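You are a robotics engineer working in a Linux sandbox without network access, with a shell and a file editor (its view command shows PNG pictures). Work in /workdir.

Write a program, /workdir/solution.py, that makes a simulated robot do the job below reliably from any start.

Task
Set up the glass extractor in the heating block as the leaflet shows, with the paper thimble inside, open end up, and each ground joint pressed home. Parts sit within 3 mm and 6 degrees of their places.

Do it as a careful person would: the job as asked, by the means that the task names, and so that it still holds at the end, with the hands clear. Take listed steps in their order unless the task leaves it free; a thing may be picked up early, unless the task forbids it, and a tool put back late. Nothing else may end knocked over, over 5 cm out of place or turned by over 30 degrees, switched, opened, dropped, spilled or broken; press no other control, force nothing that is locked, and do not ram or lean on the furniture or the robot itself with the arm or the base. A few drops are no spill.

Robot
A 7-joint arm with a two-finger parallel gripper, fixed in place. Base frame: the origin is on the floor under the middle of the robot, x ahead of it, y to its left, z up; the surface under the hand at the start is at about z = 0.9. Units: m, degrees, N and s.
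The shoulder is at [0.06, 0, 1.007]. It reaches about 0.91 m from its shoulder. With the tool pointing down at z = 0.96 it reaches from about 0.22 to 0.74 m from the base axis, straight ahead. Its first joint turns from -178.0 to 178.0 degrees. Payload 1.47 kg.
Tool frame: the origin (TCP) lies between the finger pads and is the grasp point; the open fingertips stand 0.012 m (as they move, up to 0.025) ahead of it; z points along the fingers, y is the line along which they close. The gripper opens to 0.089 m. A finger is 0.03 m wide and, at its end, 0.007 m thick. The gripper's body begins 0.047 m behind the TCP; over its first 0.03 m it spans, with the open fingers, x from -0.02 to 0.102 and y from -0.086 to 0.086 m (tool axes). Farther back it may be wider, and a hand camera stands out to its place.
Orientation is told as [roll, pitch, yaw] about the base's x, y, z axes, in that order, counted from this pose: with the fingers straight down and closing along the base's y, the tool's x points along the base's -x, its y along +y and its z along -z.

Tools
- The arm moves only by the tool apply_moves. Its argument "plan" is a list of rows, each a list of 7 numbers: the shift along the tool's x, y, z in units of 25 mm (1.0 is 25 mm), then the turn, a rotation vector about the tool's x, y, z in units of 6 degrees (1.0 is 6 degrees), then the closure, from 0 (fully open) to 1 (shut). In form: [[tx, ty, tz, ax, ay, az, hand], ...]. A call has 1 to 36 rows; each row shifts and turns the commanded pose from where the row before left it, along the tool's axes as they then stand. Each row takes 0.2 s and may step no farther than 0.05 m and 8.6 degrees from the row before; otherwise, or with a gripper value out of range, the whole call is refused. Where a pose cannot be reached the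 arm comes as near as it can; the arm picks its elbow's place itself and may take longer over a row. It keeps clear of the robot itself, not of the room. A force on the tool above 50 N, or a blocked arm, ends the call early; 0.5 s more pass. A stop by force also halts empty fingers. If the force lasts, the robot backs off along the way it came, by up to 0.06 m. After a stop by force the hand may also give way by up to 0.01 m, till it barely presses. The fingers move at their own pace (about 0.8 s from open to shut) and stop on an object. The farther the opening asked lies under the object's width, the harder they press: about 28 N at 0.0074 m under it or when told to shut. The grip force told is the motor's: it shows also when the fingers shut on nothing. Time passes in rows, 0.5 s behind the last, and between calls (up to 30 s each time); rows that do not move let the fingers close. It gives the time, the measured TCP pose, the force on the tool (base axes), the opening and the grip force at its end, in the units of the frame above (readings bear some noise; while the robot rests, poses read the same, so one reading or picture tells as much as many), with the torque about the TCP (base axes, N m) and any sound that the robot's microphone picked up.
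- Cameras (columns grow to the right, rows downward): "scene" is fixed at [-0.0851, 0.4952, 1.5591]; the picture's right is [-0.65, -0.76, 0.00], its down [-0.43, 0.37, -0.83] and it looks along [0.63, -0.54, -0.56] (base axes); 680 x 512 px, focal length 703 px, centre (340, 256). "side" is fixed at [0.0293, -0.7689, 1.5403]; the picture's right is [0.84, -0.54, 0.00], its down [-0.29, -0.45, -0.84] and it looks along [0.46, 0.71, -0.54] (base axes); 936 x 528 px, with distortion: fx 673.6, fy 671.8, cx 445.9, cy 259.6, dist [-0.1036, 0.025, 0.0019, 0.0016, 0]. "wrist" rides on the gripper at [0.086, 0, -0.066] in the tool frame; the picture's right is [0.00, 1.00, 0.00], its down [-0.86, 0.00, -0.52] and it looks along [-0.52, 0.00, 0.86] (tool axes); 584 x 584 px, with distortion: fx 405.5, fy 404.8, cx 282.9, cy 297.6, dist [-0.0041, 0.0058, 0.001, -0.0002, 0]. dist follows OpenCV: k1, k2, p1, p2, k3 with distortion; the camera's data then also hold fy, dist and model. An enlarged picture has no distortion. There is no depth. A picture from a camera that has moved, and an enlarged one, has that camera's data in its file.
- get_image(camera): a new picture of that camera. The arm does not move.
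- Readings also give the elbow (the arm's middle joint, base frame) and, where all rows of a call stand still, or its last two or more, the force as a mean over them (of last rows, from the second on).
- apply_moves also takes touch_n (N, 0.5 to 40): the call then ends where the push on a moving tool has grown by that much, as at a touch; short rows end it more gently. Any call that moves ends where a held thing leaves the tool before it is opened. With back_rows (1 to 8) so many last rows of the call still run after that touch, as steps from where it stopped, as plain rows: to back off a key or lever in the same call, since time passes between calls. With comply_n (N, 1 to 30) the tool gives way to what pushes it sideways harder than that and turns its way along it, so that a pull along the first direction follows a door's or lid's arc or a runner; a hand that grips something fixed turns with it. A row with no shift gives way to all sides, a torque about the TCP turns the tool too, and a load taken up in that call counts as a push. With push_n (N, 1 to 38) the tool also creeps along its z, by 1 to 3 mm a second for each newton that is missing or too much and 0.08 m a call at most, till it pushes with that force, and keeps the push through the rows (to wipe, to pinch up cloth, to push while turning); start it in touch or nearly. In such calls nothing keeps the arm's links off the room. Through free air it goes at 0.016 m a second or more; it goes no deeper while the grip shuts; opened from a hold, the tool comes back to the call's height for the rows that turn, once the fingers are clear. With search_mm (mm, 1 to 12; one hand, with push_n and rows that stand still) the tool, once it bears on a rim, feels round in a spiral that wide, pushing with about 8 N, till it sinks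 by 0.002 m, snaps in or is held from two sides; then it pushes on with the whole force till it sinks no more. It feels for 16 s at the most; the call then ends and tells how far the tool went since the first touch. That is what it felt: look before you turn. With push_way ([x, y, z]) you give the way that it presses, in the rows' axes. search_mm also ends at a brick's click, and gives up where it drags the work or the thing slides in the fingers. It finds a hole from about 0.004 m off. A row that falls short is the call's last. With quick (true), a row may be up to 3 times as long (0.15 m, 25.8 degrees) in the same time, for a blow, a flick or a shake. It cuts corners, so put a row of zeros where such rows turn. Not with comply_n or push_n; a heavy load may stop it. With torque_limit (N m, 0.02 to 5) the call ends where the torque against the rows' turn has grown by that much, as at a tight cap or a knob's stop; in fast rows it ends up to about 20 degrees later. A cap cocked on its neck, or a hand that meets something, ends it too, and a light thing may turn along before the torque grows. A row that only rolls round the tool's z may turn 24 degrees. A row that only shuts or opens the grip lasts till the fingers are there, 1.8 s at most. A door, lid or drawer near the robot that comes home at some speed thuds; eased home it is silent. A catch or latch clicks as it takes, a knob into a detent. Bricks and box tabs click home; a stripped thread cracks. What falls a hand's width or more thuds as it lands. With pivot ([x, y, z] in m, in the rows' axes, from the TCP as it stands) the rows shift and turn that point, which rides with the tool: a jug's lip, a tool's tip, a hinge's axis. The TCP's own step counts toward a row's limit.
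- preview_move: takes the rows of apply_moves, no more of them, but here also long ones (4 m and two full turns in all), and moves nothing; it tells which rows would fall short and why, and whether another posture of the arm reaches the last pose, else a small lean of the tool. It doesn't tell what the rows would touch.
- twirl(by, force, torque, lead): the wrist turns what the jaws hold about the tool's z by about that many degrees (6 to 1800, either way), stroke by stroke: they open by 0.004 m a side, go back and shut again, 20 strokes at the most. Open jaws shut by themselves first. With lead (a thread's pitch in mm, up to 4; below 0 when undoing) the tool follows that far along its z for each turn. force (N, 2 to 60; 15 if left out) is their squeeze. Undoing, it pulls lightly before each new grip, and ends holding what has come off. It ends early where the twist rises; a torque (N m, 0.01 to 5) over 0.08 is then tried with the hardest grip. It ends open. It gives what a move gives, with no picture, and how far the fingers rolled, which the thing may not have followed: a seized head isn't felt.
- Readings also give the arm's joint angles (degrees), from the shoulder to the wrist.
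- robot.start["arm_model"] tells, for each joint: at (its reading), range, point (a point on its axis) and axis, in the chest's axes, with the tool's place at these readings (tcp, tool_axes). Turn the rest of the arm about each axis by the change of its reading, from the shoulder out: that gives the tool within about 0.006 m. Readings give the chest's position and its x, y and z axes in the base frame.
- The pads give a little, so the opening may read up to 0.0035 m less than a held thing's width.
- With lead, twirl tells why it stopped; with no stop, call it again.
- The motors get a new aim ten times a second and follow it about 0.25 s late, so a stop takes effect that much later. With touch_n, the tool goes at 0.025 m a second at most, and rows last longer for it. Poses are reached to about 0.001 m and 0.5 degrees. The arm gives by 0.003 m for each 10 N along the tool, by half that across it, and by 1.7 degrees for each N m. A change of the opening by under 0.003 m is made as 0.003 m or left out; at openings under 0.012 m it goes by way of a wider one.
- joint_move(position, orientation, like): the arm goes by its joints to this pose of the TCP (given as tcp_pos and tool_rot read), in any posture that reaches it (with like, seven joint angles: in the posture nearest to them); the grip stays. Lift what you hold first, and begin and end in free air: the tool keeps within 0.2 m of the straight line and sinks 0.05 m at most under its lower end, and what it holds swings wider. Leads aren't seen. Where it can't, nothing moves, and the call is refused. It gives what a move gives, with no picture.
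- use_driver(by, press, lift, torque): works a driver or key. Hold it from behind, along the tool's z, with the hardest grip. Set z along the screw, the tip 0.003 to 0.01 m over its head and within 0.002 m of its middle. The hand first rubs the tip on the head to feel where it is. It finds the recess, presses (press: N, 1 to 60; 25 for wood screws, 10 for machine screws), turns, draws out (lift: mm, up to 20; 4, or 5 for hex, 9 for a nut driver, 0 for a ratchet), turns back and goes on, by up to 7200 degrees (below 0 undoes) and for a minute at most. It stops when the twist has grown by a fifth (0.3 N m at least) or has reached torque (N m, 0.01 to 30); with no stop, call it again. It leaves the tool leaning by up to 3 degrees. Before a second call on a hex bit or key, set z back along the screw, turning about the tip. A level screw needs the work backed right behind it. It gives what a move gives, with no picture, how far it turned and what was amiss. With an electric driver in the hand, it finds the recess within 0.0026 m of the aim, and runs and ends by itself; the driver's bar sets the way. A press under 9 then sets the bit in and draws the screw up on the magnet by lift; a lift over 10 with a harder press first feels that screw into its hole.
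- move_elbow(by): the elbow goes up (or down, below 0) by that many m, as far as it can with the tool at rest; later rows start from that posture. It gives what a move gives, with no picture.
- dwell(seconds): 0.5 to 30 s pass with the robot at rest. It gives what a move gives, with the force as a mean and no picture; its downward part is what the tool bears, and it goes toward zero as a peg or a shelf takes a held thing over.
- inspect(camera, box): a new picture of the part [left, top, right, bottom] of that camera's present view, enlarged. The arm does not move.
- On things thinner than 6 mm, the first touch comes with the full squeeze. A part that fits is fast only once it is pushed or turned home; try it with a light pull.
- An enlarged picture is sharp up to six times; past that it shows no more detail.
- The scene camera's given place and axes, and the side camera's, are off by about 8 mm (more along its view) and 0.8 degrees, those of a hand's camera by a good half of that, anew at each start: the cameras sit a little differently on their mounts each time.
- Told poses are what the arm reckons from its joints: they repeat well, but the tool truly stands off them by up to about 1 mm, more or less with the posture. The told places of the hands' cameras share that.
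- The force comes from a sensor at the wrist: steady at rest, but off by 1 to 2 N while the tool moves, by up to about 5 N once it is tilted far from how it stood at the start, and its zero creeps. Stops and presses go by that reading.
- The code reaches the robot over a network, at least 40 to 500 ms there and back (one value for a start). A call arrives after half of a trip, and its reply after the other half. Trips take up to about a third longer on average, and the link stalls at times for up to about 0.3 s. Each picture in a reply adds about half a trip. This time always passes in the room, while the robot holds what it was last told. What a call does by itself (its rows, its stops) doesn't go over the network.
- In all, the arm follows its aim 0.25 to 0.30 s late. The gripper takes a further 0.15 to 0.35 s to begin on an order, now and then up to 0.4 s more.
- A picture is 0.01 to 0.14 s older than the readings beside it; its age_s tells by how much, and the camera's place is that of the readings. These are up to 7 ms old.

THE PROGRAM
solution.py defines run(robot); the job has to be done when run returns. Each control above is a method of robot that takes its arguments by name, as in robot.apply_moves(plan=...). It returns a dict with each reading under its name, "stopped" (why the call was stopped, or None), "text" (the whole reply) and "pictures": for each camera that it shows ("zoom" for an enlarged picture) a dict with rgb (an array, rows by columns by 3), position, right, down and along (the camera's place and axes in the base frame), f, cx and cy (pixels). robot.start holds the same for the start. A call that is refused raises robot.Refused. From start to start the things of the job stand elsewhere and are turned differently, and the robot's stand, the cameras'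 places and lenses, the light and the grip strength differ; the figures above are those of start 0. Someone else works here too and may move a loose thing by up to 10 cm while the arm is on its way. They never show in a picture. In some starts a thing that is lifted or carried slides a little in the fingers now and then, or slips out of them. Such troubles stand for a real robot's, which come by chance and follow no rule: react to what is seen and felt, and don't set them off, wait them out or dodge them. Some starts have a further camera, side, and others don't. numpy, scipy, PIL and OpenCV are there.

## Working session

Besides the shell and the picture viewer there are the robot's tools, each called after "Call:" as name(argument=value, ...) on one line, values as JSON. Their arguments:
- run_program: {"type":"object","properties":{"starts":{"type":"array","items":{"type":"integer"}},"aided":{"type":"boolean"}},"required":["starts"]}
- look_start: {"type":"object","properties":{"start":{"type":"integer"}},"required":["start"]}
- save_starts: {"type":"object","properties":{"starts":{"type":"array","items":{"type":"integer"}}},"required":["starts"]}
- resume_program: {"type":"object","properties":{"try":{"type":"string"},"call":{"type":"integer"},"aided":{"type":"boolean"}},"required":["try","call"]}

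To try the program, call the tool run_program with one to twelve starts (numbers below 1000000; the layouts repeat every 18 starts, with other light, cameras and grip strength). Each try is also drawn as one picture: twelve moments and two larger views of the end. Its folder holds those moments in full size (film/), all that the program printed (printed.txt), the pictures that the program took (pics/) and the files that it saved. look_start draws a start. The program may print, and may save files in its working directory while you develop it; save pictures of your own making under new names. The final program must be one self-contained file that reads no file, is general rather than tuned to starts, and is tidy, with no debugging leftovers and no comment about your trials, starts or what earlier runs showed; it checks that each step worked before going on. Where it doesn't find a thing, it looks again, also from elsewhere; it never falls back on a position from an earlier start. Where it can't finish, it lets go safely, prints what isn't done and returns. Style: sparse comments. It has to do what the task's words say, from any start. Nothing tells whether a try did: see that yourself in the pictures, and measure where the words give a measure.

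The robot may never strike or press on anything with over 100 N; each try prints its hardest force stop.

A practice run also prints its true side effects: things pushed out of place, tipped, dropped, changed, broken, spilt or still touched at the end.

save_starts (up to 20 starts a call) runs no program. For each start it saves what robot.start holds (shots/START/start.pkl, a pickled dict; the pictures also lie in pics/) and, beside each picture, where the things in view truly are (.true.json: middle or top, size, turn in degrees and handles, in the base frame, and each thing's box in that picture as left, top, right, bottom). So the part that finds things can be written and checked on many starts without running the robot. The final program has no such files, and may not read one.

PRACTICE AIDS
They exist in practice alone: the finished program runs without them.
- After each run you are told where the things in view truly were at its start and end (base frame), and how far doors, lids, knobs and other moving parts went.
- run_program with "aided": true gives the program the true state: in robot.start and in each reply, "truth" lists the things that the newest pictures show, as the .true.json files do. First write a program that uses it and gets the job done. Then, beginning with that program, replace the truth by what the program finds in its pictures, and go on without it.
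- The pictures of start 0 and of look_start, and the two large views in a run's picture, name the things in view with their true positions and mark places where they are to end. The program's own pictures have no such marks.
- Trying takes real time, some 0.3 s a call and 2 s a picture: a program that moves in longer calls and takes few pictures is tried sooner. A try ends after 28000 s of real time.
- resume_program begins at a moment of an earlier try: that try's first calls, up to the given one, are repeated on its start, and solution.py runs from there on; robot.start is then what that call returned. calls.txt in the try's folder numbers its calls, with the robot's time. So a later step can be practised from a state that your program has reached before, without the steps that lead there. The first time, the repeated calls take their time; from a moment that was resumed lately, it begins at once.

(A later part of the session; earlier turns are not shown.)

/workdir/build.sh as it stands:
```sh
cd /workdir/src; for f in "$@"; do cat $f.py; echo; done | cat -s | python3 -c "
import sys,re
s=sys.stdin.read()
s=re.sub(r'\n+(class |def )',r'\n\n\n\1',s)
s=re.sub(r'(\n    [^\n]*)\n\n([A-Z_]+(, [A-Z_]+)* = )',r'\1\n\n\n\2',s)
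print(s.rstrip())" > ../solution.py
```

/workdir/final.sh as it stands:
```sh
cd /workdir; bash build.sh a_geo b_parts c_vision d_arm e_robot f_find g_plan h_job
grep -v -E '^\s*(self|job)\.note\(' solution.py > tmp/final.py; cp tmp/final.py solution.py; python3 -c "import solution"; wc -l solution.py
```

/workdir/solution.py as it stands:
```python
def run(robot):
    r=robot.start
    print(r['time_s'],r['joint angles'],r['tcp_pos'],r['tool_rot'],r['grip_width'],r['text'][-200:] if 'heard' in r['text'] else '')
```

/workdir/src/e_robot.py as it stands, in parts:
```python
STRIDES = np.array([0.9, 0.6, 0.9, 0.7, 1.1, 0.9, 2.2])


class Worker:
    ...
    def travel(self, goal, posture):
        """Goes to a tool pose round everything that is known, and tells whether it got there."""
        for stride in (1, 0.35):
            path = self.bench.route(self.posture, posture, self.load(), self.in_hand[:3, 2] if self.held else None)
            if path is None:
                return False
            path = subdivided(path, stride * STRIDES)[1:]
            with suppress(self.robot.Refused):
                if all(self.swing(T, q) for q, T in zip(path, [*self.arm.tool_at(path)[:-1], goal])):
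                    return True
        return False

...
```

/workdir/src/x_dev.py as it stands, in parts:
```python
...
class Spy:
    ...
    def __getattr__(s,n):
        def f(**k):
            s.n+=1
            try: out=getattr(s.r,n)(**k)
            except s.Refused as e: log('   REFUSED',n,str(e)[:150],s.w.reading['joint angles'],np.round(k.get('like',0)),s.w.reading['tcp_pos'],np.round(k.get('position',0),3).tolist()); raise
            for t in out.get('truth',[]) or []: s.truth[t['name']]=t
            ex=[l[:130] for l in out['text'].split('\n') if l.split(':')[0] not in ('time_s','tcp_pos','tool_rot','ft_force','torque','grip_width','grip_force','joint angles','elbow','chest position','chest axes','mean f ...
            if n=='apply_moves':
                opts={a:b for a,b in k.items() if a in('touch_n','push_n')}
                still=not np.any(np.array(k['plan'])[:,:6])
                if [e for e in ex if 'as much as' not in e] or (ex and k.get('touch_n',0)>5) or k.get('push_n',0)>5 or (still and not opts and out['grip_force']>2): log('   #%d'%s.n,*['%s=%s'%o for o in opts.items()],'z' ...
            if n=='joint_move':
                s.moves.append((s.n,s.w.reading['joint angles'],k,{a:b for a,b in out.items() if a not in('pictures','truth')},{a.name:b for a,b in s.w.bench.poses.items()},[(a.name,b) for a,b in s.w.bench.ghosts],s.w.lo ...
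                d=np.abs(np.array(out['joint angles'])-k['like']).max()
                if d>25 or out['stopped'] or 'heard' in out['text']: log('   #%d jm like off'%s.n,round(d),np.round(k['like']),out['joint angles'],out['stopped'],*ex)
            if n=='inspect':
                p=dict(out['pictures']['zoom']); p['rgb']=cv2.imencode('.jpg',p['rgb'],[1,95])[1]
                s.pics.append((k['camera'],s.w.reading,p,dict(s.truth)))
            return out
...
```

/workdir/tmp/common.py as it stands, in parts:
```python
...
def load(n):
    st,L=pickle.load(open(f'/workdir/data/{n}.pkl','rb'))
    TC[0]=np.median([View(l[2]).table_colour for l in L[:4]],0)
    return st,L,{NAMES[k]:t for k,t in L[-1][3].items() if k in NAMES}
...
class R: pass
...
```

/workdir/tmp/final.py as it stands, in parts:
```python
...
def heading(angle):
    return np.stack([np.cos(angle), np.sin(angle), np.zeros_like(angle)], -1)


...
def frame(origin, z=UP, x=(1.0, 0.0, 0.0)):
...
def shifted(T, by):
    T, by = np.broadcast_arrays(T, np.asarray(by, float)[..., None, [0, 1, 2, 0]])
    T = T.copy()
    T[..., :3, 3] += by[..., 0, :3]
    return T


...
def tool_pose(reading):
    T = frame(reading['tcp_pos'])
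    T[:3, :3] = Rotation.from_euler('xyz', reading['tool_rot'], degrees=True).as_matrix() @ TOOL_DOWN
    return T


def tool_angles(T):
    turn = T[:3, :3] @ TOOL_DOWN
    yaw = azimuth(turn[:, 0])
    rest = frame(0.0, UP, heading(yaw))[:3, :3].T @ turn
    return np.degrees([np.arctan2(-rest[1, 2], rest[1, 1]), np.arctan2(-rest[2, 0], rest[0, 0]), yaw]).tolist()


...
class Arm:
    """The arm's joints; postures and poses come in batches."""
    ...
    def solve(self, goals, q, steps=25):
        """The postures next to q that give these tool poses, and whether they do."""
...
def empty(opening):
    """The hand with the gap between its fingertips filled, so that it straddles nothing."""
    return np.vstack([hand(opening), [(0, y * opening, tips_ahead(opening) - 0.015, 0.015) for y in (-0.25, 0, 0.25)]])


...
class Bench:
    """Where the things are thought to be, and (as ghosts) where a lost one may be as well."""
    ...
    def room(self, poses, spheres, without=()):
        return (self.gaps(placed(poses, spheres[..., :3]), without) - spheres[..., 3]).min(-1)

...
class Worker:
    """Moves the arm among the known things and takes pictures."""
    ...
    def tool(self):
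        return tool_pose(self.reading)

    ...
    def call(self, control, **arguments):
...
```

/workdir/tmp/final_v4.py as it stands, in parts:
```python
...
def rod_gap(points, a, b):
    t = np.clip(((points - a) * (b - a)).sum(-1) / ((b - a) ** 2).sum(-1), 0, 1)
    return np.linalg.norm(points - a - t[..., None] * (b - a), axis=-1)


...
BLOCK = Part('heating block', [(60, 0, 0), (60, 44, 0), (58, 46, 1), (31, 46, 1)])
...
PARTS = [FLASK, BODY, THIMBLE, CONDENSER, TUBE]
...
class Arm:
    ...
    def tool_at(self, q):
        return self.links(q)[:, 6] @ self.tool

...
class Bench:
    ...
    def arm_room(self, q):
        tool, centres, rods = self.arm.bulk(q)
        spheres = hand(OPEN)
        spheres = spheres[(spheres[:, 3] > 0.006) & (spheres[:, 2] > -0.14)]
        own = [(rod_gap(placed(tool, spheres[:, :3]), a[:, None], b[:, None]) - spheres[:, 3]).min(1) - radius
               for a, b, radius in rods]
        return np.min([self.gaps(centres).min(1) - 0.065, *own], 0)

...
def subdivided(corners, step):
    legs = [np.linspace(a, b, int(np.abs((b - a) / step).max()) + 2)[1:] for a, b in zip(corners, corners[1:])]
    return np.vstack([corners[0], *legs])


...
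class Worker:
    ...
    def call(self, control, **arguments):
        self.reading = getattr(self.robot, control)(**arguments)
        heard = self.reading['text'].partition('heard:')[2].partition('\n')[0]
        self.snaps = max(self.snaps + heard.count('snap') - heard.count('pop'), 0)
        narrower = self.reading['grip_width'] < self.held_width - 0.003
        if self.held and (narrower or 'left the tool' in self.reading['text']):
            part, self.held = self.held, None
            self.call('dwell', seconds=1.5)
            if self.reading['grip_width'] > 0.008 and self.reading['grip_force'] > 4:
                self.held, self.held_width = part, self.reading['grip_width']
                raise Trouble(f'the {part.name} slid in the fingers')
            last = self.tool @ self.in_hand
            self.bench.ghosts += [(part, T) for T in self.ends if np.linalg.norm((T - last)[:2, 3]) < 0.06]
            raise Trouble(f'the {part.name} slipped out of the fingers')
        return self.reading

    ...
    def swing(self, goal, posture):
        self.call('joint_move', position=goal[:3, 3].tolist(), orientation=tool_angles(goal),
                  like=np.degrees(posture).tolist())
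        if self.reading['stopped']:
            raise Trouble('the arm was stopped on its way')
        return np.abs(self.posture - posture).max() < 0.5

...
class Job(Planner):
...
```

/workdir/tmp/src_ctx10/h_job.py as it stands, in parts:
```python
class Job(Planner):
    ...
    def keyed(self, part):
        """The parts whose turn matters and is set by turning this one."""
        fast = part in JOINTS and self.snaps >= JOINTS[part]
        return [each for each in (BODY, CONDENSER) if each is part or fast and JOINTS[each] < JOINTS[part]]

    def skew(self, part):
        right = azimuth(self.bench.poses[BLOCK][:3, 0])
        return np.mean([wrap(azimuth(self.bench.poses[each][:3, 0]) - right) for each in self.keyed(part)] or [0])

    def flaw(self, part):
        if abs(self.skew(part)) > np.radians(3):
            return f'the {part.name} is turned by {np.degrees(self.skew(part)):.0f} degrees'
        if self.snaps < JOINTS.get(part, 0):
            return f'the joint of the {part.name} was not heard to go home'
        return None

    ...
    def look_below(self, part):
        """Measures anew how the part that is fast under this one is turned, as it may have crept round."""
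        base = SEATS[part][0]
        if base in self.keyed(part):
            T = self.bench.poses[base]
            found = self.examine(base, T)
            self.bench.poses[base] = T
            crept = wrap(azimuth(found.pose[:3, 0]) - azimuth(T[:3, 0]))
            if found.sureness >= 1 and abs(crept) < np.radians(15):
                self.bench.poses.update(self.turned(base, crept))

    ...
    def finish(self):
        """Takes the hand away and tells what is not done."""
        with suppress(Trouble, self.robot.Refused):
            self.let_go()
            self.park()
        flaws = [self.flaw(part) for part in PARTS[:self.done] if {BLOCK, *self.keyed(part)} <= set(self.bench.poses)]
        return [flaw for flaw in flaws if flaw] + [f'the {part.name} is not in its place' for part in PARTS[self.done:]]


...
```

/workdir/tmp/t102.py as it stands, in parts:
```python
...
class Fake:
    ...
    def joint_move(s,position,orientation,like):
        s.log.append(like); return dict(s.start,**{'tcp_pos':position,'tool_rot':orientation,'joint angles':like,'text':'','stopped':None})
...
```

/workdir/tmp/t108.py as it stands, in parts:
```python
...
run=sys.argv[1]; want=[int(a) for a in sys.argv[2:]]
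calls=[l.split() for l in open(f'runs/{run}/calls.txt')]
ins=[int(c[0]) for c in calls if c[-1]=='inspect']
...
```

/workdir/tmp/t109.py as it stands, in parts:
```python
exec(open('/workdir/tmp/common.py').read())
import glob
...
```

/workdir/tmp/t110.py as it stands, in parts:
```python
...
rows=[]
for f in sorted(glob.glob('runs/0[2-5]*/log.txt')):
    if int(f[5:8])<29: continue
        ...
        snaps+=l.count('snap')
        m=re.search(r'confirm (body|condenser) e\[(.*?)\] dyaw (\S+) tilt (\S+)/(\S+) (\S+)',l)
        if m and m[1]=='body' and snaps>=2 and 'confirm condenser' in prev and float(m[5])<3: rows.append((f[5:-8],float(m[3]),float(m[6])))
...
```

```bash
cd /workdir && cp tmp/final_v4.py solution.py; cat > tmp/t111.py <<'E'
exec(open('/workdir/tmp/common.py').read())
import glob,re
nums=lambda s:np.array([float(x) for x in s.replace(',',' ').split()])
def feats(w,a,b):
    path=subdivided(np.radians([a,b]),0.02); P=w.arm.tool_at(path)[:,:3,3]
    w.bench.poses={}; w.bench.level=0.5
    return 'sink %.0f dev %.0f len %.0f own %.0f'%(1000*(min(P[0,2],P[-1,2])-P[:,2].min()),1000*rod_gap(P,P[0],P[-1]+1e-9).max(),1000*np.linalg.norm(P[0]-P[-1]),1000*w.bench.arm_room(path).min())
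tot=0
for f in sorted(glob.glob('runs/0[2-5]*/log.txt')):
    if int(f[5:8])<29: continue
    w=None; tot+=sum(l.endswith('joint_move\n') for l in open(f[:-7]+'calls.txt'))
    for l in open(f):
        if 'REFUSED' in l:
            if w is None: r=R(); r.start=pickle.load(open(f[:-3]+'pkl','rb'))[0]; w=Job(r)
            g=re.findall(r'\[(.*?)\]',l); a,b=nums(g[0]),nums(g[1])
            print(f[5:-8],'REF',l.split('joint_move')[1][:22],a.round().astype(int),b.astype(int),feats(w,a,b) if len(b)==7 else '')
        elif 'like off' in l and 'left the tool' not in l and int(l.split()[4])>25: print(f[5:-8],re.sub(' +',' ',l.strip())[:150])
print(tot)
E
python3 tmp/t111.py
```

```text
029_start11 #38 jm like off 31 [ 25. -1. 0. 108. 5. 74. -96.] [-5.4, -1.3, 30.3, 107.7, 6.1, 73.9, -97.0] None
029_start11 #40 jm like off 31 [ 25. -1. 0. 108. 5. 74. -96.] [-5.4, -1.3, 30.2, 107.7, 6.1, 73.9, -97.0] None
029_start11 #41 jm like off 30 [ 25. -0. 0. 106. 4. 77. -126.] [-4.6, -0.1, 29.8, 106.1, 4.6, 76.9, -126.1] None
029_start11 #43 jm like off 30 [ 25. -0. 0. 106. 4. 77. -126.] [-4.6, -0.1, 29.8, 106.1, 4.6, 76.9, -125.9] None
030_start2 #61 jm like off 26 [-24. 1. 8. 76. 0. 104. 156.] [-49.3, 1.5, 34.0, 76.3, -0.7, 104.3, 156.2] None
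031_start12 REF  it found no way there [ -26  -43   -1  144    4   82 -117] [ -73  -44    0  144    4   84 -133] sink 0 dev 20 len 196 own 50
031_start12 REF  it found no way there [ -53  -44   -3  144    2   83 -126] [ -73  -44    0  144    4   84 -133] sink 0 dev 2 len 67 own 50
031_start12 REF  it found no way there [ -53  -44   -3  144    2   83 -126] [ -73  -46    0  145    5   82 -104] sink 0 dev 2 len 64 own 50
031_start12 REF  it found no way there [ -53  -44   -3  144    2   83 -126] [ -63  -45   -1  144    4   83 -115] sink 0 dev 0 len 28 own 50
031_start12 REF  it found no way there [ -53  -44   -3  144    2   83 -126] [-73 -47   0 146   5  79 -74] sink 0 dev 2 len 67 own 50
031_start12 REF  it found no way there [ -53  -44   -3  144    2   83 -126] [ -63  -46   -1  145    4   81 -100] sink 0 dev 0 len 29 own 50
031_start12 REF  it found no way there [ -53  -44   -3  144    2   83 -126] [-72 -49   0 147   4  77 -43] sink 0 dev 2 len 68 own 42
031_start12 REF  it found no way there [ -53  -44   -3  144    2   83 -126] [-63 -46  -1 146   3  80 -84] sink 0 dev 1 len 33 own 50
031_start12 REF  it found no way there [ -53  -44   -3  144    2   83 -126] [-71 -49   0 148   1  76 -11] sink 0 dev 3 len 75 own 35
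031_start12 REF  it found no way there [ -53  -44   -3  144    2   83 -126] [-59 -46  -2 145   2  81 -88] sink 0 dev 0 len 23 own 50
031_start12 REF  it found no way there [ -53  -44   -3  144    2   83 -126] [-58 -44  -2 144   0  84 -37] sink 0 dev 0 len 26 own 40
031_start12 REF  it found no way there [-54 -44  -4 144   1  84 -87] [-58 -44  -2 144   1  84 -49] sink 0 dev 0 len 11 own 44
031_start12 REF  it found no way there [-54 -44  -4 144   1  84 -87] [-61 -45  -2 144  -2  83  13] sink 0 dev 1 len 36 own 35
031_start12 REF  it found no way there [-54 -44  -4 144  -2  83 -46] [-59 -44  -2 144  -2  83  -7] sink 0 dev 0 len 13 own 35
031_start12 REF  it found no way there [-54 -44  -4 144  -2  83 -46] [-61 -46  -2 145  -3  82  19] sink 0 dev 0 len 25 own 35
031_start12 REF  it found no way there [-54 -44  -4 144  -2  83 -46] [-59 -45  -3 144  -3  82  -3] sink 0 dev 0 len 21 own 35
031_start12 REF  it found no way there [  -6   14   51   44  -26  109 -170] [ -35   13   27   57   24  104 -126] sink 0 dev 21 len 208 own 50
031_start12 #1230 jm like off 27 [ 17. -2. -11. 68. 21. 114. -156.] [-9.9, -1.8, 14.7, 67.8, 21.7, 114.3, -156.9] None
031_start19 #597 jm like off 28 [ -3. -1. -10. 86. 30. 87. -132.] [24.8, -0.6, -37.4, 86.3, 29.4, 87.1, -132.1] None
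031_start2 REF  it found no way there [ 65 -45   2 143  -3  85 127] [113 -39   0 148 -34  92  81] sink 4 dev 14 len 65 own 50
031_start2 REF  it found no way there [101 -41  -2 146 -25  91  98] [113 -39   0 148 -34  92  81] sink 0 dev 1 len 28 own 50
031_start2 REF  it found no way there [-57 -41   0 121   0  70   0] [-84 -40   0 143  -1  73   6] sink 0 dev 22 len 267 own 35
031_start2 REF  it found no way there [-57 -41   0 121   0  70   0] [-71 -41   0 132   0  71   3] sink 0 dev 6 len 138 own 35
031_start2 REF  it found no way there [-57 -41   0 121   0  70   0] [-86 -40   0 142   2  73 -27] sink 0 dev 22 len 260 own 35
031_start2 REF  it found no way there [-57 -41   0 121   0  70   0] [-72 -41   0 131   1  71 -13] sink 0 dev 5 len 132 own 35
031_start2 REF  it found no way there [-57 -41   0 121   0  70   0] [-83 -39   0 142  -3  74  38] sink 0 dev 23 len 267 own 35
031_start2 REF  it found no way there [-57 -41   0 121   0  70   0] [-70 -40   0 131  -2  72  19] sink 0 dev 6 len 138 own 35
031_start2 REF  it found no way there [-57 -41   0 121   0  70   0] [-87 -39   0 141   4  75 -59] sink 0 dev 22 len 258 own 35
031_start2 REF  it found no way there [-57 -41   0 121   0  70   0] [-72 -40   0 131   2  72 -29] sink 0 dev 6 len 136 own 35
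031_start2 REF  it found no way there [-57 -41   0 121   0  70   0] [-82 -38   0 141  -5  76  69] sink 0 dev 24 len 269 own 35
031_start2 REF  it found no way there [-57 -41   0 121   0  70   0] [-69 -40   0 131  -2  73  35] sink 0 dev 6 len 137 own 35
031_start2 REF  it found no way there [-57 -41   0 121   0  70   0] [-85 -36   0 135  -1  76   5] sink 0 dev 20 len 243 own 35
031_start2 REF  it found no way there [-57 -41   0 121   0  70   0] [-71 -39   0 128   0  73   3] sink 0 dev 5 len 125 own 35
031_start2 REF  it found no way there [-57 -41   0 121   0  70   0] [-85 -36   0 135   2  77 -25] sink 0 dev 19 len 236 own 35
031_start2 REF  it found no way there [-57 -41   0 121   0  70   0] [-71 -39   0 128   1  73 -13] sink 0 dev 5 len 122 own 35
031_start2 REF  it found no way there [-82 -36   0 139  -5  78  99] [-85 -36   0 139   0  77   5] sink 0 dev 0 len 5 own 35
031_start2 REF  it found no way there [-82 -37  -2 139  -2  78  25] [-86 -37   0 139   1  77 -14] sink 0 dev 0 len 6 own 35
031_start2 REF  it found no way there [-82 -37  -2 139  -2  78  25] [-87 -39   0 141   4  75 -59] sink 0 dev 0 len 7 own 35
031_start2 REF  it found no way there [-82 -37  -2 139  -2  78  25] [-85 -38  -1 140   1  76 -17] sink 0 dev 0 len 5 own 35
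033_start47 #47 jm like off 31 [ 26. -1. 0. 108. 5. 74. -96.] [-5.2, -1.5, 30.4, 107.8, 6.2, 73.8, -96.4] None
033_start47 #49 jm like off 31 [ 26. -1. 0. 108. 5. 74. -96.] [-5.2, -1.4, 30.4, 107.7, 6.1, 73.8, -96.3] None
033_start47 #50 jm like off 30 [ 26. -0. 0. 106. 4. 77. -125.] [-4.3, -0.1, 30.1, 106.0, 4.4, 77.0, -125.1] None
033_start47 #52 jm like off 30 [ 26. -0. 0. 106. 4. 77. -125.] [-4.3, 0.0, 30.1, 105.9, 4.3, 77.0, -124.9] None
034_start52 REF  it found no way there [  -1   18   -1   53   33  114 -111] [-24  19   0  62  71 115 -90] sink 0 dev 3 len 109 own 50
034_start60 REF  it found no way there [-60 -41  -3 146  43  92 -56] [-60 -41  -3 141  43  96 -53] sink 0 dev 0 len 36 own 46
034_start60 REF  it found no way there [-60 -41  -3 146  43  92 -56] [-60 -41  -3 141  43  96 -53] sink 0 dev 0 len 36 own 46
034_start60 REF  it found no way there [-60 -41  -3 146  43  92 -56] [-60 -41  -3 141  43  96 -53] sink 0 dev 0 len 36 own 46
034_start60 REF  it found no way there [-60 -41  -3 146  43  92 -56] [-60 -41  -3 141  43  96 -53] sink 0 dev 0 len 36 own 46
036_start64 #53 jm like off 36 [ -40. 0. -0. 106. 4. 77. -131.] [-4.1, 0.8, -36.3, 105.5, 4.3, 77.4, -131.7] None
036_start64 #56 jm like off 36 [ -40. 0. -0. 106. 4. 77. -131.] [-4.1, 0.9, -36.3, 105.6, 4.3, 77.3, -131.7] None
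036_start65 #48 jm like off 30 [ 25. -1. 0. 107. 5. 74. -97.] [-5.5, -0.8, 29.9, 106.8, 5.5, 74.6, -97.0] None
036_start65 #50 jm like off 30 [ 25. -1. 0. 107. 5. 74. -97.] [-5.4, -0.9, 30.0, 106.9, 5.6, 74.6, -96.8] None
036_start65 #51 jm like off 30 [ 25. 0. 0. 105. 4. 78. -126.] [-4.7, 0.2, 29.6, 105.3, 4.1, 77.6, -126.2] None
036_start65 #53 jm like off 30 [ 25. 0. 0. 105. 4. 78. -126.] [-4.7, 0.2, 29.6, 105.3, 4.1, 77.6, -126.1] None
036_start69 #89 jm like off 27 [-27. 1. 8. 78. -0. 104. 157.] [-53.1, 0.5, 34.5, 77.7, -0.3, 103.7, 156.6] None
036_start70 REF  it found no way there [ 28  17   4  54 -34 114 112] [ 53  19   0  63 -71 115  91] sink 0 dev 3 len 103 own 50
052_start100 #393 jm like off 27 [ 28. 1. -2. 44. -39. 110. -0.] [3.1, 1.7, 25.1, 43.6, -40.1, 110.5, 0.4] None
052_start100 #394 jm like off 52 [ 70. 1. -16. 44. -95. 113. -1.] [21.5, 1.9, 36.3, 43.5, -98.9, 114.7, -1.1] None
052_start102 REF  it found no way there [  8  16  -4  43   1 115   5] [ 44  29  -7  44 -57 124  25] sink 30 dev 31 len 86 own 32
052_start92 REF  it found no way there [   1    3    6   49   -8  125 -118] [-43  13  -1  52  55 128 -33] sink 28 dev 31 len 127 own 32
052_start96 #459 jm like off 28 [ 49. -0. 2. 65. -52. 111. 18.] [20.7, -0.2, 29.7, 64.8, -51.8, 110.9, 17.8] None
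053_start102 REF  it found no way there [  8  16  -4  44   1 115   5] [ 44  29  -7  44 -57 124  25] sink 30 dev 30 len 86 own 32
053_start213 #90 jm like off 27 [-27. 1. 8. 77. -0. 104. 156.] [-54.0, 0.8, 35.2, 77.3, -0.7, 103.9, 156.9] None
055_start110 REF  it found no way there [-13  43  -8  42 -10  92 -96] [-16  40  -5  45   2 103  -4] sink 1 dev 3 len 68 own 35
055_start114 #570 jm like off 30 [ 49. 0. 2. 65. -52. 111. 18.] [19.3, 0.3, 31.6, 64.2, -52.2, 111.4, 17.9] None
058_start131 REF  it found no way there [ -60  -19   -4  120   59  115 -115] [ -40  -51    0  120   35   91 -100] sink 0 dev 17 len 112 own 50
16809
```

```bash
cd /workdir && bash final.sh >/dev/null && cat >> solution.py <<'E'


def run(robot):
    w = Worker(robot)
    a = w.posture
    b = np.radians([-25.2, -22.1, -7.9, 92.5, 29.6, 86.0, -96.3])
    print('from', np.degrees(a).round(), w.tool[:3, 3], 'to', w.arm.tool_at(b[None])[0, :3, 3].round(3))
    def go(p, q, n):
        out = []
        for r in np.linspace(p, q, n + 1)[1:]:
            T = w.arm.tool_at(r[None])[0]
            try:
                w.call('joint_move', position=T[:3, 3].tolist(), orientation=tool_angles(T), like=np.degrees(r).tolist())
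            except robot.Refused:
                out.append('REF'); break
            out.append(int(np.degrees(np.abs(w.posture - r).max())))
            if out[-1] > 60: print(n, out, w.reading['joint angles'], w.reading['text'][-20:]); raise SystemExit
        print(n, out)
    try:
        for n in (6, 4, 3, 2, 1):
            go(w.posture, b, n); go(w.posture, a, 6)
    except SystemExit: pass
E
```

```text
(no output)
```

Call:
resume_program(try="runs/057_start131", call=347, aided=true)

```text
start 131: the program crashed; ended at 611 s after 0 calls; force stops 0; side effects: none; picture: runs/060_start131/film.png
truly, at the start (base frame, m): heating block middle [0.411, -0.041, 0.923], turned 151.0 degrees; extraction flask middle [0.548, -0.099, 0.942], turned -138.0 degrees; paper thimble middle [0.457, 0.121, 0.93], turned 85.0 degrees; extractor body middle [0.38, -0.384, 0.918], turned 156.0 degrees; coil condenser middle [0.364, -0.235, 0.915], turned 118.0 degrees; drying tube middle [0.527, -0.408, 0.948], turned -100.0 degrees
truly, at the end (base frame, m): heating block middle [0.411, -0.041, 0.923], turned 151.0 degrees; extraction flask middle [0.41, -0.04, 0.956], turned -144.0 degrees; paper thimble middle [0.41, -0.04, 1.041], turned 54.0 degrees; extractor body middle [0.407, -0.038, 1.037], turned 150.0 degrees; coil condenser middle [0.404, -0.051, 1.135], turned 150.0 degrees; drying tube middle [0.41, -0.04, 1.207], turned -70.0 degrees; glassware holder middle [0.541, -0.329, 0.918], turned -100.0 degrees; leaflet middle [0.75, -0.187, 1.033], turned -86.0 degrees
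truly, parts that move: jet pump knob turns from 0 (shut) to 180 (open) degrees: 0 at the start, 0 to 0 on the way, 0 at the end
Traceback (most recent call last):
  File "solution.py", line 1727, in run
    w = Worker(robot)
  File "solution.py", line 809, in __init__
    self.wrist, self.fixed = Camera(robot, 'wrist'), []
                             ~~~~~~^^^^^^^^^^^^^^^^
  File "solution.py", line 520, in __init__
    self.lens = View(robot.start['pictures'][name])
                     ~~~~~~~~~~~~~~~~~~~~~~~^^^^^^
KeyError: 'wrist'
```

```bash
cd /workdir && bash final.sh >/dev/null && python3 - <<'E'
import pickle
st=pickle.load(open('runs/058_start131/log.pkl','rb'))[0]
S={k:st[k] for k in ('arm_model','chest axes','chest position','tcp_pos','tool_rot')}
open('tmp/exp_head.py','w').write(open('solution.py').read()+'\nS=%r\n'%S+'''
class W:
    def __init__(s,robot): s.robot=robot; s.reading=robot.start; s.arm=Arm(S)
    posture=property(lambda s:np.radians(s.reading['joint angles']))
    def go(w,q,n):
        out=[]
        for r in np.linspace(w.posture, q, n + 1)[1:]:
            T = w.arm.tool_at(r[None])[0]
            try: w.reading=w.robot.joint_move(position=T[:3, 3].tolist(), orientation=tool_angles(T), like=np.degrees(r).tolist())
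            except w.robot.Refused: out.append('REF'); break
            out.append(int(np.degrees(np.abs(w.posture - r).max())))
            if out[-1] > 60 or 'heard' in w.reading['text']: print(n, out, w.reading['joint angles'], w.reading['text'][-20:]); raise ZeroDivisionError
        print(n, out)
''')
E
cp tmp/exp_head.py solution.py; cat >> solution.py <<'E'
def run(robot):
    w = W(robot); a = w.posture
    b = np.radians([-25.2, -22.1, -7.9, 92.5, 29.6, 86.0, -96.3])
    print('from', np.degrees(a).round(), w.reading['tcp_pos'], 'to', w.arm.tool_at(b[None])[0, :3, 3].round(3))
    with suppress(ZeroDivisionError):
        for n in (6, 4, 3, 2, 1):
            w.go(b, n); w.go(a, 6)
E
```

```text
(no output)
```

Call:
resume_program(try="runs/057_start131", call=347, aided=true)

```text
start 131: the program ran to its end; ended at 664 s after 46 calls; force stops 0; side effects: none; picture: runs/061_start131/film.png
truly, at the start (base frame, m): heating block middle [0.411, -0.041, 0.923], turned 151.0 degrees; extraction flask middle [0.548, -0.099, 0.942], turned -138.0 degrees; paper thimble middle [0.457, 0.121, 0.93], turned 85.0 degrees; extractor body middle [0.38, -0.384, 0.918], turned 156.0 degrees; coil condenser middle [0.364, -0.235, 0.915], turned 118.0 degrees; drying tube middle [0.527, -0.408, 0.948], turned -100.0 degrees
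truly, at the end (base frame, m): heating block middle [0.411, -0.041, 0.923], turned 151.0 degrees; extraction flask middle [0.41, -0.04, 0.956], turned -144.0 degrees; extractor body middle [0.407, -0.038, 1.037], turned 150.0 degrees; coil condenser middle [0.404, -0.051, 1.135], turned 150.0 degrees; drying tube middle [0.41, -0.04, 1.207], turned -70.0 degrees; glassware holder middle [0.541, -0.329, 0.918], turned -100.0 degrees; leaflet middle [0.75, -0.187, 1.033], turned -86.0 degrees
from [ -59.  -18.   -4.  120.   59.  115. -115.] [0.3623, -0.1222, 1.1903] to [ 0.447 -0.125  1.324]
6 [1, 2, 0, 0, 2, 2]
6 [2, 3, 2, 3, 3, 1]
4 [2, 4, 2, 1]
6 [2, 1, 2, 2, 2, 1]
3 [2, 0, 1]
6 [2, 1, 2, 2, 3, 0]
2 [1, 1]
6 [2, 1, 2, 2, 3, 1]
1 [1]
6 [2, 0, 2, 2, 2, 1]
```

```bash
cd /workdir && cp tmp/exp_head.py solution.py; cat >> solution.py <<'E'
def run(robot):
    w = W(robot); a = w.posture
    G = tool_pose(dict(tcp_pos=[0.3339, -0.0431, 1.2656], tool_rot=[29.8, 27.7, -105.2]))
    b = w.arm.solve(G[None], np.radians([[-40, -51, 0, 120, 35, 91, -100]]))[0][0]
    bench=Bench(w.arm,0.9,{}); B=frame(np.array([0.41,-0.04,0.9]),UP,heading(np.radians(150)))
    bench.poses={BLOCK:B,FLASK:shifted(B,UP*0.014),BODY:shifted(B,UP*0.077),CONDENSER:shifted(B,UP*0.175),TUBE:shifted(B,UP*0.279)}
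    path=np.linspace(a,b,13)
    print('to', np.degrees(b).round(), (1000*bench.room(w.arm.tool_at(path),empty(OPEN))).round(), (1000*bench.arm_room(path)).round())
    with suppress(ZeroDivisionError):
        for n in (6, 4, 3, 2, 1):
            w.go(b, n); w.go(a, 6)
E
```

```text
(no output)
```

Call:
resume_program(try="runs/057_start131", call=347, aided=true)

```text
start 131: the program ran to its end; ended at 663 s after 40 calls; force stops 0; side effects: none; picture: runs/062_start131/film.png
truly, at the start (base frame, m): heating block middle [0.411, -0.041, 0.923], turned 151.0 degrees; extraction flask middle [0.548, -0.099, 0.942], turned -138.0 degrees; paper thimble middle [0.457, 0.121, 0.93], turned 85.0 degrees; extractor body middle [0.38, -0.384, 0.918], turned 156.0 degrees; coil condenser middle [0.364, -0.235, 0.915], turned 118.0 degrees; drying tube middle [0.527, -0.408, 0.948], turned -100.0 degrees
truly, at the end (base frame, m): heating block middle [0.411, -0.041, 0.923], turned 151.0 degrees; extraction flask middle [0.41, -0.04, 0.956], turned -145.0 degrees; extractor body middle [0.407, -0.038, 1.037], turned 150.0 degrees; coil condenser middle [0.404, -0.051, 1.135], turned 150.0 degrees; drying tube middle [0.41, -0.04, 1.207], turned -71.0 degrees
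to [ -40.  -51.    0.  120.   35.   91. -100.] [46. 41. 38. 37. 38. 34. 28. 23. 21. 22. 29. 39. 51.] [50. 50. 50. 50. 50. 50. 50. 50. 50. 50. 50. 50. 50.]
6 [0, 1, 0, 0, 0, 0]
6 [4, 0, 3, 3, 3, 0]
4 [0, 1, 1, 1]
6 [3, 1, 0, 4, 3, 1]
3 [1, 1, 1]
6 [3, 1, 0, 3, 3, 0]
2 [3, 1]
6 [3, 1, 0, 4, 3, 0]
1 [184] [-27.8, -22.1, -6.5, 92.7, -149.5, -86.3, 82.9] 0], [0.0, 0.0, 1.0]]
```

```bash
cd /workdir && cp tmp/exp_head.py solution.py; cat >> solution.py <<'E'
def run(robot):
    w = W(robot); a = w.posture
    b = np.radians([-40, -51, 0, 120, 35, 91, -100])
    with suppress(ZeroDivisionError):
        for off in (-40,-15,-8,-4,-2):
            d=np.radians([off,0,0,0,0,0,0]); print('off',off)
            w.go(a+d, 4); w.go(b+d, 1)
E
```

```text
(no output)
```

Call:
resume_program(try="runs/057_start131", call=347, aided=true)

```text
start 131: the program ran to its end; ended at 627 s after 10 calls; force stops 0; side effects: none; picture: runs/063_start131/film.png
truly, at the start (base frame, m): heating block middle [0.411, -0.041, 0.923], turned 151.0 degrees; extraction flask middle [0.548, -0.099, 0.942], turned -138.0 degrees; paper thimble middle [0.457, 0.121, 0.93], turned 85.0 degrees; extractor body middle [0.38, -0.384, 0.918], turned 156.0 degrees; coil condenser middle [0.364, -0.235, 0.915], turned 118.0 degrees; drying tube middle [0.527, -0.408, 0.948], turned -100.0 degrees
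truly, at the end (base frame, m): heating block middle [0.411, -0.041, 0.923], turned 151.0 degrees; extraction flask middle [0.41, -0.04, 0.956], turned -144.0 degrees; extractor body middle [0.407, -0.038, 1.037], turned 150.0 degrees; coil condenser middle [0.404, -0.051, 1.135], turned 150.0 degrees; drying tube middle [0.41, -0.04, 1.207], turned -70.0 degrees
off -40
4 [3, 3, 4, 4]
1 ['REF']
off -15
4 [1, 3, 1, 2]
1 [183] [-44.8, -22.1, -5.7, 93.5, -148.5, -86.8, 81.9] 0], [0.0, 0.0, 1.0]]
```

```bash
cd /workdir && python3 - <<'E'
def sub(f,a,b):
    s=open(f).read(); assert s.count(a)==1,(f,a,s.count(a)); open(f,'w').write(s.replace(a,b))
sub('src/e_robot.py',"""STRIDES = np.array([0.9, 0.6, 0.9, 0.7, 1.1, 0.9, 2.2])
""","""# Joint moves are kept short, as a long one may swing round into another posture.
STRIDES = np.radians([20, 13, 20, 16, 20, 18, 50])
""")
sub('src/e_robot.py',"for stride in (1, 0.35):","for stride in (1, 0.6):")
sub('src/h_job.py',"if found.sureness >= 1 and abs(crept)","if found.sureness >= 1.2 and abs(crept)")
sub('src/h_job.py',"""    def flaw(self, part):
        if abs(self.skew(part)) > np.radians(3):""","""    def flaw(self, part, degrees=3):
        if abs(self.skew(part)) > np.radians(degrees):""")
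sub('src/h_job.py',"""        flaws = [self.flaw(part) for part in PARTS[:self.done] if {BLOCK, *self.keyed(part)} <= set(self.bench.poses)]
""","""        known = [part for part in PARTS[:self.done] if {BLOCK, *self.keyed(part)} <= set(self.bench.poses)]
        flaws = [self.flaw(part, 6) for part in known]
""")
E
bash final.sh && cp solution.py tmp/final_v5.py && diff tmp/final_v4.py tmp/final_v5.py; awk 'length>120' solution.py | wc -l
```

```text
1724 solution.py
798,799c798,799
< 
< STRIDES = np.array([0.9, 0.6, 0.9, 0.7, 1.1, 0.9, 2.2])
---
> # Joint moves are kept short, as a long one may swing round into another posture.
> STRIDES = np.radians([20, 13, 20, 16, 20, 18, 50])
862c862
<         for stride in (1, 0.35):
---
>         for stride in (1, 0.6):
1629,1630c1629,1630
<     def flaw(self, part):
<         if abs(self.skew(part)) > np.radians(3):
---
>     def flaw(self, part, degrees=3):
>         if abs(self.skew(part)) > np.radians(degrees):
1648c1648
<             if found.sureness >= 1 and abs(crept) < np.radians(15):
---
>             if found.sureness >= 1.2 and abs(crept) < np.radians(15):
1710c1710,1711
<         flaws = [self.flaw(part) for part in PARTS[:self.done] if {BLOCK, *self.keyed(part)} <= set(self.bench.poses)]
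---
>         known = [part for part in PARTS[:self.done] if {BLOCK, *self.keyed(part)} <= set(self.bench.poses)]
>         flaws = [self.flaw(part, 6) for part in known]
0
```

Call:
run_program(starts=[140,141,142,143,144,145,146,147,148,149,150,151])

```text
start 140: the program ran to its end; ended at 854 s after 545 calls; force stops 0; side effects: none; picture: runs/064_start140/film.png
truly, at the start (base frame, m): heating block middle [0.447, 0.195, 0.923], turned -146.0 degrees; extraction flask middle [0.634, 0.401, 0.942], turned 114.0 degrees; paper thimble middle [0.572, 0.032, 0.93], turned -74.0 degrees; extractor body middle [0.385, -0.16, 0.918], turned 4.0 degrees; coil condenser middle [0.374, -0.04, 0.92], turned 17.0 degrees; drying tube middle [0.455, -0.162, 0.948], turned -89.0 degrees; glassware holder middle [0.454, -0.082, 0.918], turned -89.0 degrees
truly, at the end (base frame, m): heating block middle [0.447, 0.195, 0.923], turned -146.0 degrees; extraction flask middle [0.447, 0.194, 0.956], turned 100.0 degrees; paper thimble middle [0.447, 0.195, 1.041], turned -41.0 degrees; extractor body middle [0.444, 0.192, 1.037], turned -146.0 degrees; coil condenser middle [0.454, 0.184, 1.135], turned -145.0 degrees; drying tube middle [0.447, 0.194, 1.207], turned -45.0 degrees
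The extractor is set up.

start 141: the program ran to its end; ended at 761 s after 554 calls; force stops 0; side effects: none; picture: runs/064_start141/film.png
truly, at the start (base frame, m): heating block middle [0.515, 0.009, 0.923], turned 72.0 degrees; extraction flask middle [0.534, 0.188, 0.942], turned 147.0 degrees; paper thimble middle [0.663, 0.21, 0.93], turned -98.0 degrees; extractor body middle [0.672, -0.136, 0.918], turned -142.0 degrees; coil condenser middle [0.699, -0.016, 0.919], turned 147.0 degrees; drying tube middle [0.602, -0.346, 0.948], turned -91.0 degrees
truly, at the end (base frame, m): heating block middle [0.515, 0.009, 0.923], turned 72.0 degrees; extraction flask middle [0.515, 0.009, 0.956], turned 135.0 degrees; paper thimble middle [0.514, 0.01, 1.041], turned -118.0 degrees; extractor body middle [0.516, 0.012, 1.037], turned 71.0 degrees; coil condenser middle [0.503, 0.013, 1.135], turned 70.0 degrees; drying tube middle [0.515, 0.009, 1.207], turned -61.0 degrees
The extractor is set up.

start 142: the program ran to its end; ended at 1069 s after 731 calls; force stops 0; side effects: none; picture: runs/064_start142/film.png
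truly, at the start (base frame, m): heating block middle [0.571, 0.134, 0.923], turned 169.0 degrees; extraction flask middle [0.542, 0.268, 0.942], turned -25.0 degrees; paper thimble middle [0.412, 0.108, 0.93], turned 155.0 degrees; extractor body middle [0.438, -0.008, 0.918], turned -74.0 degrees; coil condenser middle [0.654, -0.165, 0.915], turned -13.0 degrees; drying tube middle [0.55, -0.21, 0.948], turned -90.0 degrees; glassware holder middle [0.55, -0.13, 0.918], turned -90.0 degrees
truly, at the end (base frame, m): heating block middle [0.571, 0.134, 0.923], turned 169.0 degrees; extraction flask middle [0.571, 0.135, 0.956], turned -40.0 degrees; paper thimble middle [0.572, 0.137, 1.041], turned 161.0 degrees; extractor body middle [0.568, 0.135, 1.037], turned 169.0 degrees; coil condenser middle [0.569, 0.122, 1.135], turned 169.0 degrees; drying tube middle [0.571, 0.135, 1.207], turned -45.0 degrees
truly, parts that move: jet pump knob turns from 0 (shut) to 180 (open) degrees: 0 at the start, 0 to 0 on the way, 0 at the end
The extractor is set up.

start 143: the program ran to its end; ended at 979 s after 573 calls; force stops 0; side effects: none; picture: runs/064_start143/film.png
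truly, at the start (base frame, m): heating block middle [0.646, 0.152, 0.923], turned -145.0 degrees; extraction flask middle [0.459, -0.092, 0.942], turned -151.0 degrees; paper thimble middle [0.606, 0.28, 0.93], turned 29.0 degrees; extractor body middle [0.512, 0.255, 0.918], turned 66.0 degrees; coil condenser middle [0.693, 0.027, 0.916], turned -49.0 degrees; drying tube middle [0.587, -0.208, 0.948], turned -95.0 degrees; glassware holder middle [0.595, -0.128, 0.918], turned -95.0 degrees
truly, at the end (base frame, m): heating block middle [0.646, 0.152, 0.923], turned -145.0 degrees; extraction flask middle [0.646, 0.153, 0.956], turned -121.0 degrees; paper thimble middle [0.647, 0.153, 1.041], turned 18.0 degrees; extractor body middle [0.643, 0.151, 1.037], turned -144.0 degrees; coil condenser middle [0.653, 0.142, 1.135], turned -145.0 degrees; drying tube middle [0.646, 0.153, 1.207], turned -6.0 degrees
The extractor is set up.

start 144: the program ran to its end; ended at 797 s after 547 calls; force stops 0; side effects: none; picture: runs/064_start144/film.png
truly, at the start (base frame, m): heating block middle [0.53, -0.064, 0.923], turned -91.0 degrees; extraction flask middle [0.454, 0.128, 0.942], turned 47.0 degrees; paper thimble middle [0.341, 0.145, 0.93], turned -100.0 degrees; extractor body middle [0.625, -0.334, 0.918], turned 114.0 degrees; coil condenser middle [0.404, -0.078, 0.915], turned 15.0 degrees; drying tube middle [0.52, -0.376, 0.948], turned -101.0 degrees; leaflet middle [0.733, 0.06, 1.033], turned -90.0 degrees; glassware holder middle [0.536, -0.297, 0.918], turned -101.0 degrees
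truly, at the end (base frame, m): heating block middle [0.53, -0.064, 0.923], turned -91.0 degrees; extraction flask middle [0.531, -0.063, 0.956], turned 17.0 degrees; paper thimble middle [0.53, -0.063, 1.041], turned -129.0 degrees; extractor body middle [0.531, -0.067, 1.037], turned -90.0 degrees; coil condenser middle [0.543, -0.063, 1.135], turned -90.0 degrees; drying tube middle [0.531, -0.063, 1.207], turned -73.0 degrees
truly, parts that move: jet pump knob turns from 0 (shut) to 180 (open) degrees: 0 at the start, 0 to 0 on the way, 0 at the end
The extractor is set up.

start 145: the program ran to its end; ended at 1016 s after 647 calls; force stops 0; side effects: none; picture: runs/064_start145/film.png
truly, at the start (base frame, m): heating block middle [0.476, -0.062, 0.923], turned 96.0 degrees; extraction flask middle [0.554, 0.327, 0.942], turned -40.0 degrees; paper thimble middle [0.54, 0.185, 0.93], turned 21.0 degrees; extractor body middle [0.628, 0.094, 0.918], turned -32.0 degrees; coil condenser middle [0.522, 0.051, 0.915], turned -48.0 degrees; drying tube middle [0.617, -0.258, 0.948], turned -85.0 degrees; glassware holder middle [0.609, -0.178, 0.918], turned -85.0 degrees
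truly, at the end (base frame, m): heating block middle [0.476, -0.062, 0.923], turned 96.0 degrees; extraction flask middle [0.476, -0.061, 0.956], turned -85.0 degrees; paper thimble middle [0.476, -0.061, 1.041], turned 7.0 degrees; extractor body middle [0.476, -0.057, 1.037], turned 95.0 degrees; coil condenser middle [0.464, -0.062, 1.135], turned 96.0 degrees; drying tube middle [0.476, -0.061, 1.207], turned -70.0 degrees
Setback: the extractor body slipped out of the fingers.
The extractor is set up.

start 146: the program ran to its end; ended at 866 s after 607 calls; force stops 0; side effects: none; picture: runs/064_start146/film.png
truly, at the start (base frame, m): heating block middle [0.469, -0.04, 0.923], turned -84.0 degrees; extraction flask middle [0.552, 0.178, 0.942], turned 158.0 degrees; paper thimble middle [0.609, 0.048, 0.93], turned 4.0 degrees; extractor body middle [0.681, -0.066, 0.918], turned 8.0 degrees; coil condenser middle [0.69, -0.261, 0.915], turned -14.0 degrees; drying tube middle [0.595, -0.239, 0.948], turned -90.0 degrees; glassware holder middle [0.595, -0.159, 0.918], turned -90.0 degrees
truly, at the end (base frame, m): heating block middle [0.469, -0.04, 0.923], turned -84.0 degrees; extraction flask middle [0.469, -0.039, 0.956], turned 128.0 degrees; paper thimble middle [0.469, -0.039, 1.041], turned -22.0 degrees; extractor body middle [0.469, -0.043, 1.037], turned -84.0 degrees; coil condenser middle [0.481, -0.038, 1.135], turned -84.0 degrees; drying tube middle [0.469, -0.039, 1.207], turned -75.0 degrees
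truly, parts that move: jet pump knob turns from 0 (shut) to 180 (open) degrees: 0 at the start, 0 to 0 on the way, 0 at the end
Setback: the fingers missed the flask.
The extractor is set up.

start 147: the program ran to its end; ended at 1358 s after 892 calls; force stops 0; side effects: none; picture: runs/064_start147/film.png
truly, at the start (base frame, m): heating block middle [0.372, -0.404, 0.923], turned -107.0 degrees; extraction flask middle [0.46, -0.251, 0.942], turned 115.0 degrees; paper thimble middle [0.563, -0.326, 0.93], turned 175.0 degrees; extractor body middle [0.114, -0.769, 0.918], turned -58.0 degrees; coil condenser middle [-0.015, -0.675, 0.915], turned -74.0 degrees; drying tube middle [0.072, -0.691, 0.948], turned -155.0 degrees
truly, at the end (base frame, m): heating block middle [0.372, -0.404, 0.923], turned -107.0 degrees; extraction flask middle [0.372, -0.404, 0.956], turned 90.0 degrees; paper thimble middle [0.373, -0.403, 1.041], turned 154.0 degrees; extractor body middle [0.371, -0.407, 1.037], turned -106.0 degrees; coil condenser middle [0.384, -0.408, 1.135], turned -108.0 degrees; drying tube middle [0.372, -0.404, 1.207], turned -127.0 degrees
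truly, parts that move: jet pump knob turns from 0 (shut) to 180 (open) degrees: 0 at the start, 0 to 0 on the way, 0 at the end
Setback: the extractor body slipped out of the fingers.
Setback: the extractor body slipped out of the fingers.
Setback: the condenser slipped out of the fingers.
The extractor is set up.

start 148: the program ran to its end; ended at 821 s after 477 calls; force stops 0; side effects: none; picture: runs/064_start148/film.png
truly, at the start (base frame, m): heating block middle [0.412, -0.156, 0.923], turned -95.0 degrees; extraction flask middle [0.541, 0.031, 0.942], turned -99.0 degrees; paper thimble middle [0.597, 0.161, 0.93], turned -41.0 degrees; extractor body middle [0.526, 0.147, 0.918], turned 179.0 degrees; coil condenser middle [0.638, -0.112, 0.915], turned -3.0 degrees; drying tube middle [0.538, -0.292, 0.948], turned -93.0 degrees
truly, at the end (base frame, m): heating block middle [0.412, -0.156, 0.923], turned -95.0 degrees; extraction flask middle [0.413, -0.155, 0.956], turned -130.0 degrees; paper thimble middle [0.413, -0.155, 1.041], turned -73.0 degrees; extractor body middle [0.412, -0.159, 1.037], turned -95.0 degrees; coil condenser middle [0.425, -0.156, 1.135], turned -96.0 degrees; drying tube middle [0.413, -0.155, 1.207], turned -78.0 degrees
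The extractor is set up.

start 149: the program ran to its end; ended at 746 s after 482 calls; force stops 0; side effects: none; picture: runs/064_start149/film.png
truly, at the start (base frame, m): heating block middle [0.411, -0.041, 0.923], turned 151.0 degrees; extraction flask middle [0.548, -0.099, 0.942], turned -138.0 degrees; paper thimble middle [0.457, 0.121, 0.93], turned 85.0 degrees; extractor body middle [0.38, -0.384, 0.918], turned 156.0 degrees; coil condenser middle [0.364, -0.235, 0.915], turned 118.0 degrees; drying tube middle [0.527, -0.408, 0.948], turned -100.0 degrees; glassware holder middle [0.541, -0.329, 0.918], turned -100.0 degrees
truly, at the end (base frame, m): heating block middle [0.411, -0.041, 0.923], turned 151.0 degrees; extraction flask middle [0.41, -0.04, 0.956], turned -138.0 degrees; paper thimble middle [0.41, -0.041, 1.041], turned 63.0 degrees; extractor body middle [0.407, -0.038, 1.037], turned 150.0 degrees; coil condenser middle [0.404, -0.051, 1.135], turned 151.0 degrees; drying tube middle [0.41, -0.04, 1.207], turned -69.0 degrees
truly, parts that move: jet pump knob turns from 0 (shut) to 180 (open) degrees: 0 at the start, 0 to 0 on the way, 0 at the end
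The extractor is set up.

start 150: the program ran to its end; ended at 1033 s after 737 calls; force stops 0; side effects: none; picture: runs/064_start150/film.png
truly, at the start (base frame, m): heating block middle [0.497, 0.103, 0.923], turned 101.0 degrees; extraction flask middle [0.429, 0.26, 0.942], turned -133.0 degrees; paper thimble middle [0.369, 0.138, 0.93], turned 6.0 degrees; extractor body middle [0.397, -0.286, 0.918], turned 133.0 degrees; coil condenser middle [0.307, -0.262, 0.923], turned -5.0 degrees; drying tube middle [0.371, -0.211, 0.948], turned -82.0 degrees; leaflet middle [0.725, 0.237, 1.033], turned -95.0 degrees
truly, at the end (base frame, m): heating block middle [0.497, 0.103, 0.923], turned 101.0 degrees; extraction flask middle [0.496, 0.103, 0.956], turned -149.0 degrees; paper thimble middle [0.497, 0.102, 1.041], turned -22.0 degrees; extractor body middle [0.496, 0.106, 1.037], turned 102.0 degrees; coil condenser middle [0.484, 0.1, 1.135], turned 100.0 degrees; drying tube middle [0.496, 0.103, 1.207], turned -36.0 degrees
truly, parts that move: jet pump knob turns from 0 (shut) to 180 (open) degrees: 0 at the start, 0 to 0 on the way, 0 at the end
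Setback: the condenser slipped out of the fingers.
The extractor is set up.

start 151: the program ran to its end; ended at 835 s after 508 calls; force stops 0; side effects: none; picture: runs/064_start151/film.png
truly, at the start (base frame, m): heating block middle [0.503, 0.036, 0.923], turned 116.0 degrees; extraction flask middle [0.536, 0.162, 0.942], turned -3.0 degrees; paper thimble middle [0.606, 0.219, 0.93], turned 70.0 degrees; extractor body middle [0.46, -0.125, 0.918], turned 150.0 degrees; coil condenser middle [0.454, -0.206, 0.929], turned -86.0 degrees; drying tube middle [0.576, -0.292, 0.948], turned -93.0 degrees; glassware holder middle [0.58, -0.213, 0.918], turned -93.0 degrees; leaflet middle [0.783, -0.017, 1.033], turned -99.0 degrees
truly, at the end (base frame, m): heating block middle [0.503, 0.036, 0.923], turned 116.0 degrees; extraction flask middle [0.503, 0.037, 0.956], turned -18.0 degrees; paper thimble middle [0.503, 0.037, 1.041], turned 54.0 degrees; extractor body middle [0.501, 0.04, 1.037], turned 115.0 degrees; coil condenser middle [0.492, 0.031, 1.135], turned 115.0 degrees; drying tube middle [0.503, 0.037, 1.207], turned -63.0 degrees
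truly, parts that move: jet pump knob turns from 0 (shut) to 180 (open) degrees: 0 at the start, 0 to 0 on the way, 0 at the end
The extractor is set up.
```

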